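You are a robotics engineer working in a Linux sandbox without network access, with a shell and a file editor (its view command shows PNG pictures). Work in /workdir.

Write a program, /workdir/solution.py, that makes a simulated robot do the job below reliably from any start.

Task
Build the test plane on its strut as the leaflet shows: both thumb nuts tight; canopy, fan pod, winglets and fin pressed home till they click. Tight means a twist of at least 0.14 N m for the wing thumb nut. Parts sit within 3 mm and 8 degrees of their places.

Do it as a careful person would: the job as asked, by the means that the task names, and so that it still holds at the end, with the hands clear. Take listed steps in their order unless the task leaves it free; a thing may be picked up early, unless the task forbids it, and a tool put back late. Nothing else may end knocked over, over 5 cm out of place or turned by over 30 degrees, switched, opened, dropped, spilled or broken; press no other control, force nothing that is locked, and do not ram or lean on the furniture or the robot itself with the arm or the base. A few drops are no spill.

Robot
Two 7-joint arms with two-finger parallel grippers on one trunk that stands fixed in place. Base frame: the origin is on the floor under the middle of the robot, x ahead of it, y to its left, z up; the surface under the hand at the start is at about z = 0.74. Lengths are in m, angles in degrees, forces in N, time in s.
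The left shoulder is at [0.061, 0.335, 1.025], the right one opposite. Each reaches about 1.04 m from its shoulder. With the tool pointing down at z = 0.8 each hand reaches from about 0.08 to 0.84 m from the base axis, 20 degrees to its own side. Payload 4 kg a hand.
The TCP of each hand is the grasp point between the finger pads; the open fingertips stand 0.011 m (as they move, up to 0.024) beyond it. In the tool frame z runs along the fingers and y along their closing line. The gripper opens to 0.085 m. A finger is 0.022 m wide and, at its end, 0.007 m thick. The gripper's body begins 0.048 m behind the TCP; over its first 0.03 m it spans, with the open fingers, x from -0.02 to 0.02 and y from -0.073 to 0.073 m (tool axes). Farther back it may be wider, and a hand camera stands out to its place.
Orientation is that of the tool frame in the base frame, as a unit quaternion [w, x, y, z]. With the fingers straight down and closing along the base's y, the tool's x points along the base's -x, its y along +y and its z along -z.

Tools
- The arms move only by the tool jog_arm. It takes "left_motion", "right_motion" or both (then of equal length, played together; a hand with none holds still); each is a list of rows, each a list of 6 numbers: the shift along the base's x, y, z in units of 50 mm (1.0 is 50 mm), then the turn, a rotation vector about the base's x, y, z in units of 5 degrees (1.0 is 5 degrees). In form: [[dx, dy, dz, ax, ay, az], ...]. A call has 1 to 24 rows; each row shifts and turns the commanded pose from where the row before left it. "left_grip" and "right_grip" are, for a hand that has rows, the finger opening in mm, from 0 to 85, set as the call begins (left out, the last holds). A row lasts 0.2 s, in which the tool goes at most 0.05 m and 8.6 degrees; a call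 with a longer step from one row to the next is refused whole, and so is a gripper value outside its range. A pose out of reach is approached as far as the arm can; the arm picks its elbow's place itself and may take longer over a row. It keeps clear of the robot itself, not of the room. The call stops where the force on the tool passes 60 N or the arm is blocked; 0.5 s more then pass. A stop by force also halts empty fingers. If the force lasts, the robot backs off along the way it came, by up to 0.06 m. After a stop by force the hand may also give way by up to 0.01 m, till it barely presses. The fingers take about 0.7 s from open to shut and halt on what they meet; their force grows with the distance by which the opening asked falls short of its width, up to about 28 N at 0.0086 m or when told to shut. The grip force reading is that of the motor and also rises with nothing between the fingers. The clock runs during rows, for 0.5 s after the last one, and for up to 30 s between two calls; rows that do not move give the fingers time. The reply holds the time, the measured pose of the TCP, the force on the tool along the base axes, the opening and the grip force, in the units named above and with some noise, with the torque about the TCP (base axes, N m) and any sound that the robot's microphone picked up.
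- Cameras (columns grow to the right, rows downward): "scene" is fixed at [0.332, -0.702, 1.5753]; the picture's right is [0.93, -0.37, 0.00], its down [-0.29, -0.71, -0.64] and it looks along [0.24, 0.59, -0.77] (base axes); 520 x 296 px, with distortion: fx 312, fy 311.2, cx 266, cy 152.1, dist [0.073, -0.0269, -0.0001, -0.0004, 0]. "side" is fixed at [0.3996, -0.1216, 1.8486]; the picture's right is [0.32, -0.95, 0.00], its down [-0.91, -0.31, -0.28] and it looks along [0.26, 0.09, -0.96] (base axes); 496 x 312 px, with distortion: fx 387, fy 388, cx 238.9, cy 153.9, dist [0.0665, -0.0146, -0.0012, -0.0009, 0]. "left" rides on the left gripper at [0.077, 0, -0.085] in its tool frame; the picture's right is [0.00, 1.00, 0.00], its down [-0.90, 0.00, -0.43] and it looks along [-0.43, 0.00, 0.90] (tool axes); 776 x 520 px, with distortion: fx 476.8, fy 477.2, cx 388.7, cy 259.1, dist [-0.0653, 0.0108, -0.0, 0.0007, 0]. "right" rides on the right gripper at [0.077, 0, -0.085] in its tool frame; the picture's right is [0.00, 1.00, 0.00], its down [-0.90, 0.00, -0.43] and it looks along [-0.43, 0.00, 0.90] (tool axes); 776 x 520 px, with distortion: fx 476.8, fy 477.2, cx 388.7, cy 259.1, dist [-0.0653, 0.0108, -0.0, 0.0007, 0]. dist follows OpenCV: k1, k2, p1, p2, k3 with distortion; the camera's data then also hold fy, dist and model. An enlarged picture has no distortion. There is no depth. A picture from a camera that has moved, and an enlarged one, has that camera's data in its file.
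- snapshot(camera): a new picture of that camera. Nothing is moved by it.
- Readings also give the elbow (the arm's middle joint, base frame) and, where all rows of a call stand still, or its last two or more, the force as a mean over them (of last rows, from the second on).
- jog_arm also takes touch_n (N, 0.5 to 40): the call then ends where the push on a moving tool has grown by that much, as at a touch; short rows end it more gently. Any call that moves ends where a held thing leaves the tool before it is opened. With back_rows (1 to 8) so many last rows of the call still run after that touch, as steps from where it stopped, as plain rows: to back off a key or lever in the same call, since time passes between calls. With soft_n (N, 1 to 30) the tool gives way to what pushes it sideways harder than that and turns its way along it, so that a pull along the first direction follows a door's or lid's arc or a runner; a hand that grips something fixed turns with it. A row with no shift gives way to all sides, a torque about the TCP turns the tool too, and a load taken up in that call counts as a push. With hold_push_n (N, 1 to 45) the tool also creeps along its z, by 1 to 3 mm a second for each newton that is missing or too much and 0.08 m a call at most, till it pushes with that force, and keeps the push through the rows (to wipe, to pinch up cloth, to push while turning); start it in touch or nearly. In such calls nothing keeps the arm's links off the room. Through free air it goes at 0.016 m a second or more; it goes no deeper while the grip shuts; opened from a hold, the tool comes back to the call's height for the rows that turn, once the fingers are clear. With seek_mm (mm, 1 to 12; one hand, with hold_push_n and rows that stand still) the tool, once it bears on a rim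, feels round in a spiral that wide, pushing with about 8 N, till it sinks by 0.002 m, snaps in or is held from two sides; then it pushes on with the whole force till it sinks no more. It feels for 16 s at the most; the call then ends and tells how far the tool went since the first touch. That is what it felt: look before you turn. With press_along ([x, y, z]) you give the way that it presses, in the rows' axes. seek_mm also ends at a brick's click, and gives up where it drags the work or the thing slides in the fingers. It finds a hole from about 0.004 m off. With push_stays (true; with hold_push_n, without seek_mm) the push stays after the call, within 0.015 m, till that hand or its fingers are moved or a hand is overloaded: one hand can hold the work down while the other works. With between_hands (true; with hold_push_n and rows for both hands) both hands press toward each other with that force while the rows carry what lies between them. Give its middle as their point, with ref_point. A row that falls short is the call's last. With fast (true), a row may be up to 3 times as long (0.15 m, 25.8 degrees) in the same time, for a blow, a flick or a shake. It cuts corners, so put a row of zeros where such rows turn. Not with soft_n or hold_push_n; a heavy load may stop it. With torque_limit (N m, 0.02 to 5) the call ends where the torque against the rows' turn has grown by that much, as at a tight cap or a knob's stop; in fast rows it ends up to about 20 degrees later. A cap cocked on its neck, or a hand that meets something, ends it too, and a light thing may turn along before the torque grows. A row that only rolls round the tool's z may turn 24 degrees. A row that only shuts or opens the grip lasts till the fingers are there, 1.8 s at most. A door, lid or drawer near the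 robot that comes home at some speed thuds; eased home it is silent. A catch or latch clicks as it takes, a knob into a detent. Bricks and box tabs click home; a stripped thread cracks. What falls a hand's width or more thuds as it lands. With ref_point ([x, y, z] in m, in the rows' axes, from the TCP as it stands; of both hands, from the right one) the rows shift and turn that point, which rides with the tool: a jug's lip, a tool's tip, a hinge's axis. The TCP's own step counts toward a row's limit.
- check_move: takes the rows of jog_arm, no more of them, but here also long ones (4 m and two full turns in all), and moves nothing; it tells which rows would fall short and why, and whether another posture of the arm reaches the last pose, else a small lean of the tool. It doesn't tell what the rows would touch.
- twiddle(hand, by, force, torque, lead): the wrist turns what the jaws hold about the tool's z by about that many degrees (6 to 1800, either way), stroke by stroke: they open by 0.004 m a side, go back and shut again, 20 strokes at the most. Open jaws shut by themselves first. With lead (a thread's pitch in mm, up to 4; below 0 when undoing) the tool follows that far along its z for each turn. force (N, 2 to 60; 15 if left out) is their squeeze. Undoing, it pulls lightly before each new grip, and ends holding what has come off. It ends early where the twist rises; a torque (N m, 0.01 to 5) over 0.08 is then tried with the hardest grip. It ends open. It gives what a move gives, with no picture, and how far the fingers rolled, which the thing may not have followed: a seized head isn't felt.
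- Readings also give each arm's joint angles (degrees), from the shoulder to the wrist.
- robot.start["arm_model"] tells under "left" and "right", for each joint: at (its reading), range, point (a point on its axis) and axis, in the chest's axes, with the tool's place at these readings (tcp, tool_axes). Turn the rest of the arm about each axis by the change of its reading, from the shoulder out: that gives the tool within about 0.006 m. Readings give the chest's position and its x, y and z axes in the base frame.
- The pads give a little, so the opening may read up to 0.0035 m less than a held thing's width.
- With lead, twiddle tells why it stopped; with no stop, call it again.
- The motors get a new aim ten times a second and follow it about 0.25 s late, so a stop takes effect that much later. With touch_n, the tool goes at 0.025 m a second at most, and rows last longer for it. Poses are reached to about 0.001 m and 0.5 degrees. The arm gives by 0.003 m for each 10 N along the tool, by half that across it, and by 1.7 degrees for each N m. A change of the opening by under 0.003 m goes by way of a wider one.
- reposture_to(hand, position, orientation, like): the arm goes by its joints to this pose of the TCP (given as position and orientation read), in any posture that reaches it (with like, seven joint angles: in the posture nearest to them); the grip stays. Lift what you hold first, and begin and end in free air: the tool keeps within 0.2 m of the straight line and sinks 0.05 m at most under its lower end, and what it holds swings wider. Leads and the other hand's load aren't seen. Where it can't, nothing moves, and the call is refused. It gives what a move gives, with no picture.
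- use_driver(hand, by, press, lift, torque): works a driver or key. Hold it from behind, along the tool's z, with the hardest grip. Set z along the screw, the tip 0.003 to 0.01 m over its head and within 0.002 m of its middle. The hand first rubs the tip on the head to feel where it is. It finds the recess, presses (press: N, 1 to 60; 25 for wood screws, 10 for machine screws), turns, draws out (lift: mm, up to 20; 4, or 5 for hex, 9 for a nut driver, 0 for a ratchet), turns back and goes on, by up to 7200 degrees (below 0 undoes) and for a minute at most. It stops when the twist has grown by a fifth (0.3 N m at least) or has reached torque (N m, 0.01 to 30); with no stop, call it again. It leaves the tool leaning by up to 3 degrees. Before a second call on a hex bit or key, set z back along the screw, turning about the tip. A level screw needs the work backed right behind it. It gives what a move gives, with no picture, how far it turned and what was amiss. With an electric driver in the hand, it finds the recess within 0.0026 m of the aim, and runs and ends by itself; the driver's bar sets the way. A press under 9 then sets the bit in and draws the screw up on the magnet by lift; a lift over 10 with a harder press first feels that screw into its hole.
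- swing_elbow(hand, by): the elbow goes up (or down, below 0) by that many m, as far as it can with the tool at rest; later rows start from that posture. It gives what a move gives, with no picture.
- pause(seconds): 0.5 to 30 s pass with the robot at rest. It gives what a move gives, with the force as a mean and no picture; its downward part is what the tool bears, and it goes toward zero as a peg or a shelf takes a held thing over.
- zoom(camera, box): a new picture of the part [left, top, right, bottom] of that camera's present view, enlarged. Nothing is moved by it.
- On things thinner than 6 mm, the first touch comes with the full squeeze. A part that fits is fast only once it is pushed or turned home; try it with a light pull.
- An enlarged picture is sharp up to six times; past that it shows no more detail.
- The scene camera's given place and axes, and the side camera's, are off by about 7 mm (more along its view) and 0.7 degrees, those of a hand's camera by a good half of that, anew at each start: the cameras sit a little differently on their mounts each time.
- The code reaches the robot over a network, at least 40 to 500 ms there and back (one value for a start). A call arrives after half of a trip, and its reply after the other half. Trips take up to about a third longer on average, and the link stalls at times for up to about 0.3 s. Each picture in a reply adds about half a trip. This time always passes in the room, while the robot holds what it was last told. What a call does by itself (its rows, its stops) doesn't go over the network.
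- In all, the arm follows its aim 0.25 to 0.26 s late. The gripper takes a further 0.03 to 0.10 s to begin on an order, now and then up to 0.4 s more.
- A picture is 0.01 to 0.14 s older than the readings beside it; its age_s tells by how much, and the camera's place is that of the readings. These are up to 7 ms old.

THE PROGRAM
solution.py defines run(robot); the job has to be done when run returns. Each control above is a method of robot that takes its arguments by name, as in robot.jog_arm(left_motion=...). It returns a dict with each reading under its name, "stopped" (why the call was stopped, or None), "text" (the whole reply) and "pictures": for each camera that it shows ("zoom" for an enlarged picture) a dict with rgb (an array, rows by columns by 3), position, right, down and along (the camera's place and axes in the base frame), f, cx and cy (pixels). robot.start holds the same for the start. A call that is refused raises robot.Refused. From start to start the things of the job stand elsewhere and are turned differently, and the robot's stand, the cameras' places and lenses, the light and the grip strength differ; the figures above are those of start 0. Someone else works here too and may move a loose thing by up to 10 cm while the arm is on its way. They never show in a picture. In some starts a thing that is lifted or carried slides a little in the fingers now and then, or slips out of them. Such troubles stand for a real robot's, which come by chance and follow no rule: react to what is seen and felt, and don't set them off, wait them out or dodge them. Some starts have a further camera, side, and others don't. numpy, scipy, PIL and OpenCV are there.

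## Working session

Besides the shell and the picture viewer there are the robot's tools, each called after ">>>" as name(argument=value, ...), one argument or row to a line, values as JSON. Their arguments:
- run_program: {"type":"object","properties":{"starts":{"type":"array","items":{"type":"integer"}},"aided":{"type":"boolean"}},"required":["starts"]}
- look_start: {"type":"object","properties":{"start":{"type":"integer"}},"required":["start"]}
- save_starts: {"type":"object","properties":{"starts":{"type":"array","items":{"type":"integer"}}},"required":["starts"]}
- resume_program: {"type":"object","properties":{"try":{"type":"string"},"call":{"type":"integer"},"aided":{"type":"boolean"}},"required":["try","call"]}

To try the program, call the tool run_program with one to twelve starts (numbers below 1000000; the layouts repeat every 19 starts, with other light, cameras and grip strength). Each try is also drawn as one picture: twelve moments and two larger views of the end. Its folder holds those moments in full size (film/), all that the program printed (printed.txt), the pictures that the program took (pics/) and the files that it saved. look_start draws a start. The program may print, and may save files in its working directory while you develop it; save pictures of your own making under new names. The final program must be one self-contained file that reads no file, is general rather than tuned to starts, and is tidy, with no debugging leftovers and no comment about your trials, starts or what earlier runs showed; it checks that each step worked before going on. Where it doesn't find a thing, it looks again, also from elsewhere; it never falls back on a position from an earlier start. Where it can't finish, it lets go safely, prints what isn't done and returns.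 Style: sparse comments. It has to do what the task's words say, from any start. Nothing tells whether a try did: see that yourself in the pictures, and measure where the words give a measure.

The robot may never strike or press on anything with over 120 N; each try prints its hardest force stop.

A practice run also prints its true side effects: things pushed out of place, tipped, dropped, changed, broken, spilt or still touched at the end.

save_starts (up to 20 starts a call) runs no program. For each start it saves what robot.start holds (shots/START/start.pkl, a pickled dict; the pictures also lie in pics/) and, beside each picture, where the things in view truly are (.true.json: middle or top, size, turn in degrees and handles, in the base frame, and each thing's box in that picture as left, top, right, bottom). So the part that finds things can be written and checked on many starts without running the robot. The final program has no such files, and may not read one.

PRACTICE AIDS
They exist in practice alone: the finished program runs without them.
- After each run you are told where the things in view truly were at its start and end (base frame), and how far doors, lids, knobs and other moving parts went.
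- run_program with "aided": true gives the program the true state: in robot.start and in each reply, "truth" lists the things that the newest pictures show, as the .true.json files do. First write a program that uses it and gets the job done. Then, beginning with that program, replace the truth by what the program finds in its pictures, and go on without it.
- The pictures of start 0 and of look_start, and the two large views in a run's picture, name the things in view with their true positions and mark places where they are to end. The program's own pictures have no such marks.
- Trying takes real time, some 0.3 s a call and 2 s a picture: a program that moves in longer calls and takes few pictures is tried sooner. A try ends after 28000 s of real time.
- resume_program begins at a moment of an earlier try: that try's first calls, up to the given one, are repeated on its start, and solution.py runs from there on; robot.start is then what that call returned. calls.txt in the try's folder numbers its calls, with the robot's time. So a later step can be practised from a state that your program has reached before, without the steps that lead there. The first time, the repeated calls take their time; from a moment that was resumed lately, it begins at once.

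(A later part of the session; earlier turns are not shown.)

```bash
cd /workdir && wc -l src/*.py && cat src/g_build.py
```

```text
   251 src/a_geometry.py
   136 src/b_shapes.py
   242 src/c_vision.py
   269 src/d_hand.py
   405 src/e_scene.py
   450 src/f_plan.py
   550 src/g_build.py
  2303 total


# ---------------------------------------------------------------- the job

NUT_WIDTH, TIGHT, MOST_TRIES = 19.7, 0.2, 24


class Builder:
    def __init__(self, robot):
        self.ear = Ear()
        self.hands = [Hand(robot, side, robot.start, self.ear) for side in ("left", "right")]
        self.places, self.scene, self.planner = leaflet(), None, None
        self.wide_views, self.tight = [], set()

    # Looking

    def use(self, hand):
        for other in self.hands:
            if other is not hand and norm(other.aim[:3, 3] - other.home[:3, 3]) > 0.02:
                other.travel([other.home])
        return hand

    def nearer_first(self, point):
        return sorted(self.hands, key=lambda hand: norm(point - hand.shoulder))

    def look(self, target, distance, yaw, lean, hands=None, radius=None):
        """A picture of the target from the side `yaw`, or None if no hand gets there."""
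        for hand in hands or self.nearer_first(target):
            T = hand.viewpoint(target, distance, yaw, lean)
            if T is None:
                continue
            way = steps([T, hand.overhead(T)])
            if self.planner and self.planner.space(None).gap(way, gripper(85), 0, 0.01) < 4 * MM:
                continue
            try:
                self.use(hand).travel([T], grip=85)
            except Trouble:
                continue
            if radius:
                return hand.picture(target, radius)
            view = hand.picture()
            view.known = self.scene.things() if self.scene else []
            self.wide_views.append(view)
            return view
        return None

    def overviews(self, plane):
        for along, x in ((-0.43, 0.42), (-0.27, 0.5), (-0.3, 0.77), (0.27, 0.77), (0.29, 0.48)):
            yield np.r_[x, plane[1, 3] + along, TABLE_Z], 0.42, 0, 20

    def survey(self):
        for hand in sorted(self.hands, key=lambda hand: abs(hand.at[1, 3] - hand.shoulder[1])):
            hand.reposture(hand.viewpoint(np.r_[0.62, 0.8 * hand.shoulder[1], TABLE_Z], 0.5, 0, 25.4))
            self.wide_views.append(hand.picture())
        plane = find_fuselage(self.wide_views)
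        for y in (0, 0.5, -0.5):
            if plane is None:
                self.look(np.r_[0.62, y, TABLE_Z], 0.42, 0, 20)
                plane = find_fuselage(self.wide_views)
        if plane is None:
            raise Trouble("the fuselage is not to be seen")
        fits, overviews = [], list(self.overviews(plane))
        for hand in self.hands[::-1]:
            for overview in [o for o in overviews if self.nearer_first(o[0])[0] is hand]:
                self.look(*overview)
            for aside in (0, 25, -25):
                for yaw, distance in ((-125, 0.3), (-45, 0.19), (45, 0.3), (125, 0.19)):
                    self.look(plane[:3, 3], distance, heading(plane[:3, 3] - hand.shoulder) + yaw + aside, 0, [hand])
                fit = calibrate([view for view in self.wide_views if view.mount is hand.mount], plane)
                if fit.score > 0.45:
                    break
            fits.append(fit)
        if min(fit.score for fit in fits) < 0.3:
            raise Trouble("the cameras' pictures do not fit the fuselage")
        plane = shifted(fits[0].T, (fits[1].T - fits[0].T)[:3, 3] / 2)
        for hand, fit in zip(self.hands[::-1], fits):
            hand.offset = (fit.T - plane)[:3, 3] * [1, 1, 0]
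            hand.aim = shifted(hand.aim, -hand.offset)
            for view in self.wide_views:
                if view.mount is hand.mount:
                    view.stated = shifted(view.stated, -hand.offset)
        scene = self.scene = Scene(plane, self.places, self.wide_views)
        scene.find_rack(self.wide_views)
        for part in scene.parts[::-1]:
            scene.find_racked(part, self.wide_views)
        for part in scene.parts:
            if part.kind in ASKEW:
                scene.recognise(part, self.wide_views)
        scene.map_floor()
        self.planner = Planner(scene, self.hands)

    def lookouts(self, near):
        plane = self.scene.plane
        if near is not None:
            for yaw in (0, 90, -90):
                yield np.r_[near[:2], TABLE_Z], 0.3, yaw, 15 * (not yaw)
        yield from self.overviews(plane)
        for yaw, along in itertools.product((180, 90, -90, 0), (-0.15, 0.1)):
            yield apply(plane, [along, 0, -DECK_HEIGHT]), 0.3, yaw, -15
        for x, along in itertools.product((0.36, 0.92), (-0.45, -0.15, 0.15, 0.4)):
            yield np.r_[x, plane[1, 3] + along, TABLE_Z], 0.36, 0, 20

    def search(self, part):
        """Looks for a lost part where it was last, then everywhere."""
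        scene, views, rays, tried, near = self.scene, [], [], [], part.last_seen
        place = self.planner.place_for(part)
        if near is not None and norm((scene.seat(place)[:3, 3] - near)[:2]) < 0.05 and place is self.next_task()[1]:
            self.finish(part, place)
        for view in filter(None, (self.look(*lookout) for lookout in self.lookouts(near) if part.T is None)):
            views.append(view)
            if scene.rack is None:
                scene.find_rack(views)
            scene.find_racked(part, views)
            if part.T is None and part.kind in PROPPED and not part.fell and len(views) > 1:
                scene.recognise(part, views[-4:])
            latest = scene.rays(part, view)
            for point in scene.sightings(part, latest, rays)[:3]:
                if part.T is None and sum(norm(point - other) < 0.015 for other in tried) < 2:
                    tried.append(point)
                    self.examine(part, point, views)
            rays += latest
        part.sought = part.T is None
        scene.map_floor()

    def examine(self, part, point, views):
        """Takes close views of what may be the part."""
        views = best_views(views, part.shape, pose(point - part.shape.middle), self.scene.things([part]), 3)
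        lying, loose = self.scene.guesses(part, point, views)
        score, T = max(lying + loose, key=lambda guess: guess[0], default=(0, None))
        if score > 0.4:
            part.T = T
            views = itertools.islice(self.close_views(part, EY, -5, 0.5), 4)
            views = list(itertools.islice((view for view in views if self.scene.rays(part, view)), 2))
            part.T = None
            if len(views) > 1:
                self.scene.identify(part, point, views)

    def close_views(self, part, side, lean, share=0.7):
        """Enlarged views of the part, first from one side of it and the opposite one, then from others."""
        others, taken = self.scene.things([part]), []
        for more, yaw in itertools.product((0, 15), (0, 180, 25, 155, -25, 205, 60, 120, -60, 240)):
            outlook = part.centre, 0.2 + 0.6 * part.shape.radius, heading(side) + yaw, lean + more
            for hand in self.nearer_first(part.centre):
                T = hand.viewpoint(*outlook)
                if T is None:
                    continue
                lens = hand.lens
                lens.stated = T @ CAMERA_IN_TOOL
                open_ = self.scene.floor.gap_under(np.linspace(part.centre, lens.T[:3, 3], 30)[8:]) > 0.012
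                new = all(angle(lens.T[:3, 2], view.T[:3, 2]) > 25 for view in taken)
                if open_ and new and shown_share(lens, part.shape, part.T, others) > share:
                    view = self.look(*outlook, [hand], part.shape.radius + 0.01)
                    if view:
                        taken.append(view)
                        yield view
                        break

    def study(self, part):
        """Sees from its flanks which end of the canopy slopes more, or how a wing or tailplane leans."""
        scene, canopy, views = self.scene, part.kind == "canopy", []
        for view in self.close_views(part, part.T[:3, int(canopy)], -25 if canopy else -5):
            views.append(view)
            if canopy or len(views) > 1:
                best, other = scene.either_end(part, part.T, views, [6, 4, 3] * (not canopy) + [2, 1.5, 1, 0.7])
                if best.score < 0.3:
                    part.lose(part.centre)
                    raise Trouble(f"the {part.kind} has moved")
                if best.score > other.score + 0.08 / len(views) or not canopy:
                    scene.settle(part, best.T, views)
                    part.studied = True
                    return

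    def find_top(self, part):
        """Sees by its label which way up a fallen brick is."""
        for view in self.close_views(part, part.T[:3, 2] + 0.01 * EX, -25 * (abs(part.T[2, 2]) < 0.7)):
            for T, other in itertools.permutations(part.T @ twin for twin in twins(part.kind)):
                label = find_edges(view, LABELS[part.kind], T, 0.7 * MM, self.scene.things([part]))
                if label and len(label.at) > 10 and unit(view.T[:3, 3] - part.centre) @ T[:3, 2] > 0.5:
                    part.T, part.studied = T if label.strength.mean() > 0.4 else other, True
                    return

    # Handling

    def leave(self, hand, way):
        """Opens the fingers and withdraws them."""
        hand.grip(max(way.opening, hand.opening + 7))
        shift = (hand.at - way.poses[0])[:3, 3]
        hand.follow([(hand.within_reach(shifted(T, shift)), 20 * MM) for T in way.poses[1:]])

    def pick(self, part, move):
        """Takes the part; gives the poses by which it is to be lifted."""
        hand, (way, out), planned, grasp = self.use(move.hand), move.pick, part.T, move.grasp
        hand.travel(way.poses[-1:], grip=way.opening)
        if not self.scene.check(part, hand.picture(part.centre, part.shape.radius + 0.02)):
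            part.lose(part.centre)
            raise Trouble(f"the {part.kind} has moved")
        distance, turning = apart(planned, part.T)
        if distance > 4 * MM or turning > 5:
            raise Trouble(f"the {part.kind} lies otherwise than planned")
        goal, *poses = [hand.within_reach(part.T @ inv(planned) @ T, 3 * MM) for T in way.poses]
        gap = self.scene.floor.gap_under(apply(goal, gripper(round(grasp.width)).corners))
        flat = apply(part.T, part.shape.corners)[:, 2].max() < TABLE_Z + 11 * MM
        goal = shifted(goal, EZ * np.clip((0.4 - 0.8 * flat) * MM - gap, -2 * MM * flat, 2 * MM))
        near = shifted(goal, 5 * MM * unit((poses[0] - goal)[:3, 3]))
        if hand.follow([(T, 8 * MM) for T in poses[-2::-1] + [near]], rest=0, touch_n=4):
            if hand.line(goal, 2.5 * MM, rest=0, touch_n=4):
                hand.home_in(goal, 1.1 * MM)
        reached = apart(hand.at, goal)[0] < 3 * MM
        if reached:
            hand.shut()
        widths = [grasp.width + 3 * (not grasp.square)]
        widths += [pinch.width for pinch in PINCHES[part.kind] if move.offset is None]
        wedge = 6 * (part.kind in PLATES and grasp.width > 5)
        if not reached or not max(1.5, min(widths) - 3.5 - 1.5 * wedge) < hand.opening < widths[0] + 3 + wedge:
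            hand.failed.append(goal)
            part.missed = not part.missed
            hand.grip(way.opening)
            hand.follow([(T, 20 * MM) for T in poses])
            part.lose(part.centre)
            raise Trouble(f"the fingers missed the {part.kind}")
        part.missed, shift = False, (hand.at - out.poses[0])[:3, 3]
        return [hand.within_reach(pose(T[:3, 3] + shift, hand.aim[:3, :3]), 3 * MM) for T in out.poses[1:]]

    def in_hand(self, hand, part, view, margin=0.25):
        """The held part's pose in the tool frame. It counts as slid if that fits the view better by the margin."""
        axes, closing, T = np.kron(np.eye(2), hand.at[:3, :3]), hand.at[:3, 1], hand.at @ part.hold
        slack = axes * [1.5e-3, 5e-4, 2e-4, 0.004, 0.05 if part.kind in PROPPED else 0.01, 0.004]
        starts = [shifted(T, closing * y * MM) for y in (0, 1, -1)]
        edge_on = part.kind in PLATES and hand.opening < 8
        if part.kind in PLATES and not edge_on:
            # Held by its edges, a plate settles along their wedge and turns in its own plane.
            wedge = T[:3, 2] - closing * (closing @ T[:3, 2])
            starts += [shifted(T, wedge * along * MM) for along in (3, -3, -6, -9, -12)]
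            slack = np.c_[slack, np.r_[wedge, 0, 0, 0] * 1.5e-3, np.r_[0, 0, 0, T[:3, 1]] * 0.05]
        firm = max((fit_edges([view], part.shape, start, slack, [2.5, 1.5, 1, 0.7, 0.5]) for start in starts),
                   key=lambda fit: fit.score - 10 * apart(fit.T, T)[0])
        T = shifted(T, closing * (closing @ (firm.T - T)[:3, 3]))
        starts = [shifted(T, -EZ * drop * MM) for drop in (0, 4, 8)]
        starts += [turned(T, turn(closing, a), hand.at[:3, 3]) for a in (10, -10, 20, -20) if not edge_on]
        slack = np.c_[axes * [5e-4, 5e-4, 5e-4, 0.006, 0.006 if edge_on else 0.1, 0.006], 3e-3 * np.eye(6)[2]]
        slid = max((fit_edges([view], part.shape, start, slack, [4, 3, 2, 1.5, 1, 0.7, 0.5]) for start in starts),
                   key=lambda fit: fit.score * min(fit.count, 40))
        return inv(hand.at) @ (slid if slid.score > max(firm.score + margin, 0.7) and slid.count >= 25 else firm).T

    def lower(self, part, move):
        """Sets the held part down at the move's goal."""
        hand, goal = move.hand, move.goal @ inv(part.hold)
        if hand.line(shifted(goal, 6 * MM * EZ), 5 * MM, rest=0, touch_n=2):
            hand.line(shifted(goal, -2 * MM * EZ), 1.5 * MM, touch_n=1.5)
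        hand.check_load()
        self.leave(hand, move.put[0])
        self.scene.settle(part, move.landing, [], part.depth)
        view = hand.picture(part.centre, part.shape.radius + 0.03)
        if not (move.grasp.square and apart(move.goal, move.landing)[1] < 30 and self.scene.check(part, view)):
            studied, before = part.studied, part.T
            part.lose(part.centre)
            if not part.fell and part.kind in ASKEW:
                self.scene.recognise(part, [view])
            if studied and part.kind == "canopy" and part.T is not None:
                part.T = min(part.T, part.shape.end_for_end(part.T), key=lambda T: apart(T, before)[1])
                part.studied = True

    def set_down(self, part, move):
        if move.grasp.square:
            view = move.hand.picture(apply(move.hand.at @ part.hold, part.shape.middle), part.shape.radius + 0.02)
            part.hold = self.in_hand(move.hand, part, view)
        part.depth = 0.0
        self.lower(part, move)

    def aim_at(self, part, place, move, margin):
        """Measures the held part against its place; gives the pose of the tool that seats it, and the way up."""
        hand, scene = move.hand, self.scene
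        between = (apply(hand.at @ part.hold, part.shape.middle) + scene.seat(place)[:3, 3]) / 2
        view = hand.picture(between, max(part.shape.radius, 0.04) + 0.02)
        hold = self.in_hand(hand, part, view, margin)
        base = scene.aligned(place, view, [(part.shape, hand.at @ hold)])
        seat = shifted(base @ place.T, place.short * EZ) @ move.offset
        return seat @ inv(hold), seat[:3, 2]

    def insert(self, part, place, move):
        """Brings the held part into its place and pushes it home."""
        hand, travel = move.hand, place.depth - place.short
        for attempt, margin in enumerate((0.25 - 0.15 * part.fell, 0.03, 1, 0.03)):
            goal, up = self.aim_at(part, place, move, margin)
            for feel in (False, True):
                hand.line(shifted(goal, (travel + 2.5 * MM) * up), 10 * MM, rest=0, touch_n=8)
                hand.check_load()
                hand.line(shifted(goal, -2 * MM * up * (not place.short)), 2.5 * MM, touch_n=4)
                hand.check_load()
                touch = (hand.at - goal)[:3, 3] @ up
                if feel and touch > (2 * MM if place.clicks else 0.3 * travel) and not self.clicked():
                    hand.push(-up, 8, seek_mm=2.5)
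                    hand.check_load()
                height, aside = (hand.at - goal)[:3, 3] @ up, norm(cross((hand.at - goal)[:3, 3], up))
                if self.clicked() or (height < max(0.6 * travel, touch - 0.5 * travel) and aside < 5 * MM):
                    if hand.force @ up < -2:
                        hand.push(-up, 2)
                    self.push_till_click(hand, -up, (10, 16) if place.clicks else (8,) * int(height > 1.5 * MM))
                    sunk = feel or (hand.at - goal)[:3, 3] @ up < 0.3 * travel
                    if self.clicked() or (attempt and feel if place.clicks else sunk):
                        return
            hand.line(hand.within_reach(shifted(goal, (travel + 15 * MM) * EZ), 3 * MM), 10 * MM, touch_n=12)
            hand.check_load()
        raise Trouble(f"the {part.kind} does not go into its place")

    def mount(self, part, place, move):
        self.ear.clicks = min(self.ear.clicks, self.scene.catches())
        self.insert(part, place, move)
        self.leave(move.hand, move.put[0])
        if not self.finish(part, place, heading(move.offset[:3, 0]), move.hand):
            raise Trouble(f"the {part.kind} is not home")

    def clicked(self):
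        return self.ear.clicks > self.scene.catches()

    def push_till_click(self, hand, direction, forces):
        start = hand.at
        for force in forces:
            if not self.clicked() and (hand.at - start)[:3, 3] @ direction < 0.012:
                hand.push(direction, force)

    def over(self, point, opening):
        """The hand that gets its fingertips to the point with the least lean, and its pose."""
        options = []
        for hand, tilt in itertools.product(self.hands, np.arange(0, 25, 0.5)):
            arm = point - hand.shoulder
            R = turn(unit(cross(arm, EZ)), tilt) @ turn(EZ, heading(arm)) @ UPRIGHT
            T = pose(point - tip_beyond(opening) * MM * R[:, 2], R)
            options.append((hand.strain(T) + tilt, hand, T))
        return min(options, key=lambda option: option[0])[1:]

    def press(self, part, place):
        """Presses on the part with the fingertips until there is a click."""
        hand, T = self.over(apply(part.T, np.array(place.press) * MM), 1)
        self.use(hand).travel([hand.within_reach(shifted(T, 12 * MM * EZ), 3 * MM)], grip=1)
        if not hand.line(shifted(T, -4 * MM * EZ), 2 * MM, touch_n=2):
            self.push_till_click(hand, -EZ, (10, 18, 26))
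        hand.line(hand.within_reach(shifted(hand.at, 0.05 * EZ)))

    def finish(self, part, place, spin=0, hand=None):
        """Makes sure that a part that was let go at its place is home; tells whether it is."""
        T = shifted(self.scene.seat(place), EZ * place.short * (part.kind == "thumb nut")) @ pose(R=turn(EZ, spin))
        home = (place.clicks and self.clicked()) or self.sits(part, place, T, hand)
        if place.clicks:
            if not self.clicked() and part.T is not None:
                self.press(part, place)
            home = self.clicked()
            if home:
                self.scene.settle(part, T, [], place.depth)
            elif part.T is not None:
                self.sits(part, place, T)
        if home:
            self.scene.fill(place, part)
            for hand in self.hands:
                hand.failed = []
        return home

    def recheck(self):
        """After a catch has popped, presses the part home again or counts it as not mounted."""
        scene = self.scene
        for place, part in list(scene.filled.items()):
            if place.clicks and self.ear.clicks < scene.catches():
                if self.sits(part, place, scene.seat(place)):
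                    self.press(part, place)
                else:
                    scene.empty(place)
        self.ear.clicks = max(self.ear.clicks, scene.catches())

    def sits(self, part, place, T, hand=None):
        """Measures the part against its base, first from where the hand is; tells whether it is at T."""
        self.scene.settle(part, T, [], place.depth)
        plate, best = part.kind in PLATES, None
        first = [hand.picture(part.centre, max(part.shape.radius, 0.04) + 0.02)] if hand and not plate else []
        for view in itertools.chain(first, itertools.islice(self.close_views(part, T[:3, 1], -25 * plate, 0.3), 2)):
            found = self.scene.in_place(part, place, view)
            best = found if found is not None else best
            if found is not None and apart(found, T)[0] < 2.2 * MM and angle(found[:3, 2], T[:3, 2]) < 6:
                part.T = found
                return True
        part.T = best
        if best is None:
            part.lose(T[:3, 3])
        return False

    def shift(self, part, place, move):
        hand = move.hand
        way_out = self.pick(part, move)
        start, hold = part.T, inv(hand.at) @ part.T
        if move.grasp.square:
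            hold = turned(hold, swing(hold[:3, :3] @ move.grasp.T[:3, 1], EY), np.zeros(3))
            hold = shifted(hold, -EY * (hold @ move.grasp.T)[1, 3])
        part.T, part.hold = None, hold
        try:
            try:
                hand.carry(move.put[1].poses[:0:-1], way_out)
                if move.offset is None:
                    self.set_down(part, move)
                else:
                    self.mount(part, place, move)
            except Dropped:
                raise
            except Trouble:
                hand.failed.append(move.put[0].poses[0])
                if hand.load:
                    hand.carry(move.pick[1].poses[:0:-1])
                    self.lower(part, Move(hand, move.grasp, move.pick, start, move.pick, 0))
                raise
        except Trouble as trouble:
            if hand.load:
                if not isinstance(trouble, Dropped):
                    self.let_go(hand)
                part.lose(hand.at[:3, 3])
                part.fell, hand.load = True, 0
            raise

    def drag(self, part, move):
        hand, (way,), (out,) = self.use(move.hand), move.pick, move.put
        part.lose(apply(move.goal, part.shape.middle))
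        hand.travel(way.poses[-1:], grip=1)
        hand.failed.append(way.poses[0])
        if hand.follow([(T, 8 * MM) for T in way.poses[-2::-1]], touch_n=4) or apart(hand.at, way.poses[0])[0] < 4 * MM:
            stroke = (out.poses[0] - way.poses[0])[:3, 3]
            if apply(way.poses[0], gripper(0).corners)[:, 2].min() < TABLE_Z + 4 * MM:
                hand.line(shifted(hand.aim, stroke), 5 * MM, touch_n=6)
            else:
                hand.push(-EZ, 3)
                hand.line(shifted(hand.aim, stroke), 5 * MM, hold_push_n=3, press_along=[0, 0, -1])
            hand.aim = hand.at
            way = out
        shift = (hand.at - way.poses[0])[:3, 3]
        hand.follow([(hand.within_reach(shifted(T, shift)), 10 * MM) for T in way.poses[1:]], touch_n=10)

    def let_go(self, hand):
        """Lowers what the hand holds until it touches, and leaves it there."""
        hand.line(shifted(hand.aim, EZ * (TABLE_Z - hand.aim[2, 3])), 10 * MM, touch_n=2)
        hand.grip(hand.opening + 12)
        hand.line(hand.overhead(hand.at))

    def tighten(self, place):
        nut, seat = self.scene.filled[place], self.scene.seat(place)
        height = max((nut.T - seat)[2, 3], 0)
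        hand, T = self.over(seat[:3, 3] + (5.5 * MM + height) * EZ, NUT_WIDTH)
        low = shifted(T, -height * EZ)
        wide, light, tight = NUT_WIDTH + 6.5, NUT_WIDTH - 3.5, False
        back = low @ pose(R=turn(EZ, -90))
        self.use(hand).travel([hand.within_reach(shifted(back, 0.035 * EZ))], grip=wide + 4)
        if not hand.line(shifted(back, height * EZ), 5 * MM, touch_n=4):
            hand.line(hand.within_reach(shifted(back, 0.06 * EZ)))
            raise Trouble("the fingers do not get round the thumb nut")
        for stroke in range(30):
            hand.home_in(shifted(back, height * EZ), 0.9 * MM)
            if not hand.roll(180, light, torque_limit=0.06) or stroke > 14:
                hand.grip(wide)
                hand.line(shifted(low, height * EZ))
                tight = hand.twist(TIGHT)
            height = max(height - THREAD_PITCH / 2, 0)
            if tight:
                break
            hand.roll(-90 - (heading((inv(low) @ hand.aim)[:3, 0]) + 135) % 360 + 135, wide)
        hand.line(hand.within_reach(shifted(hand.at, 0.06 * EZ)))
        if not (self.sits(nut, place, seat, hand) and tight):
            if nut.T is None:
                self.scene.empty(place)
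            raise Trouble("a thumb nut does not get tight")
        self.tight.add(place)

    def step(self, place):
        """One move towards filling the place."""
        scene = self.scene
        parts = [p for p in scene.parts if p.kind == place.kind and not p.mounted]
        for part in scene.parts:
            if part.T is None and (not part.sought or part is parts[0] and all(p.T is None for p in parts)):
                self.search(part)
        if place in scene.filled:
            return
        part = next((p for p in parts if p.T is not None), None)
        if part is None:
            raise Trouble(f"the {place.kind} is not to be found")
        doubtful = part.kind == "canopy" or (part.kind in LABELS and part.fell)
        if not part.studied and (doubtful or part.kind in PROPPED):
            (self.find_top if part.kind in LABELS else self.study)(part)
        unsure = doubtful and not part.studied
        choice = (part, self.planner.relay(part, place)) if unsure else self.planner.choose(place)
        if not choice or not choice[1]:
            part.lose(part.centre)
            raise Trouble(f"no way to take the {place.kind}")
        if choice[1].grasp:
            self.shift(choice[0], place, choice[1])
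        else:
            self.drag(*choice)

    def next_task(self):
        nuts = [place for place in self.scene.places if place.kind == "thumb nut"]
        for place in self.scene.places:
            if place not in self.scene.filled:
                return self.step, place
            for nut in nuts[::-1] if place is nuts[-1] else ():
                if nut not in self.tight:
                    return self.tighten, nut
        return None

    def inspect(self):
        """Looks over the finished plane; gives a new task if a part has gone from it."""
        view = self.look(self.scene.plane[:3, 3], 0.38, 0, 0)
        for place, part in list(self.scene.filled.items()) if view else ():
            if place.clicks or part.kind == "aerial":
                alike, area = likeness([(view, view.uncovered([]))], part.shape, part.T, False)
                if area > 100 * MM ** 2 and alike < 0.15:
                    self.scene.empty(place)
                    part.lose(part.centre)
        return self.next_task()

    def build(self):
        tries = collections.Counter()
        while task := self.next_task() or self.inspect():
            tries[task] += 1
            if tries[task] > MOST_TRIES:
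                raise Trouble(f"the {task[1].kind} does not get done")
            for action in functools.partial(*task), self.recheck:
                try:
                    action()
                except Trouble as trouble:
                    print("Trying again:", trouble)

    def withdraw(self):
        for hand in self.hands:
            try:
                if hand.load:
                    self.let_go(hand)
                if hand.at[2, 3] < TRAVEL_Z + 0.05:
                    hand.travel([hand.home])
            except Trouble as trouble:
                print("Not withdrawn:", trouble)

    def not_done(self):
        filled = self.scene.filled if self.scene else ()
        loose = [place for place in self.places if place.kind == "thumb nut" and place not in self.tight]
        return ([f"{place.kind} not mounted" for place in self.places if place not in filled]
                + ["thumb nut not tight"] * len(loose))


def run(robot):
    builder = Builder(robot)
    try:
        builder.survey()
        builder.build()
    except Exception as error:
        print(f"Giving up: {error!r}")
    builder.withdraw()
    print("Not done: " + ", ".join(builder.not_done()) if builder.not_done() else "The test plane is built.")
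```

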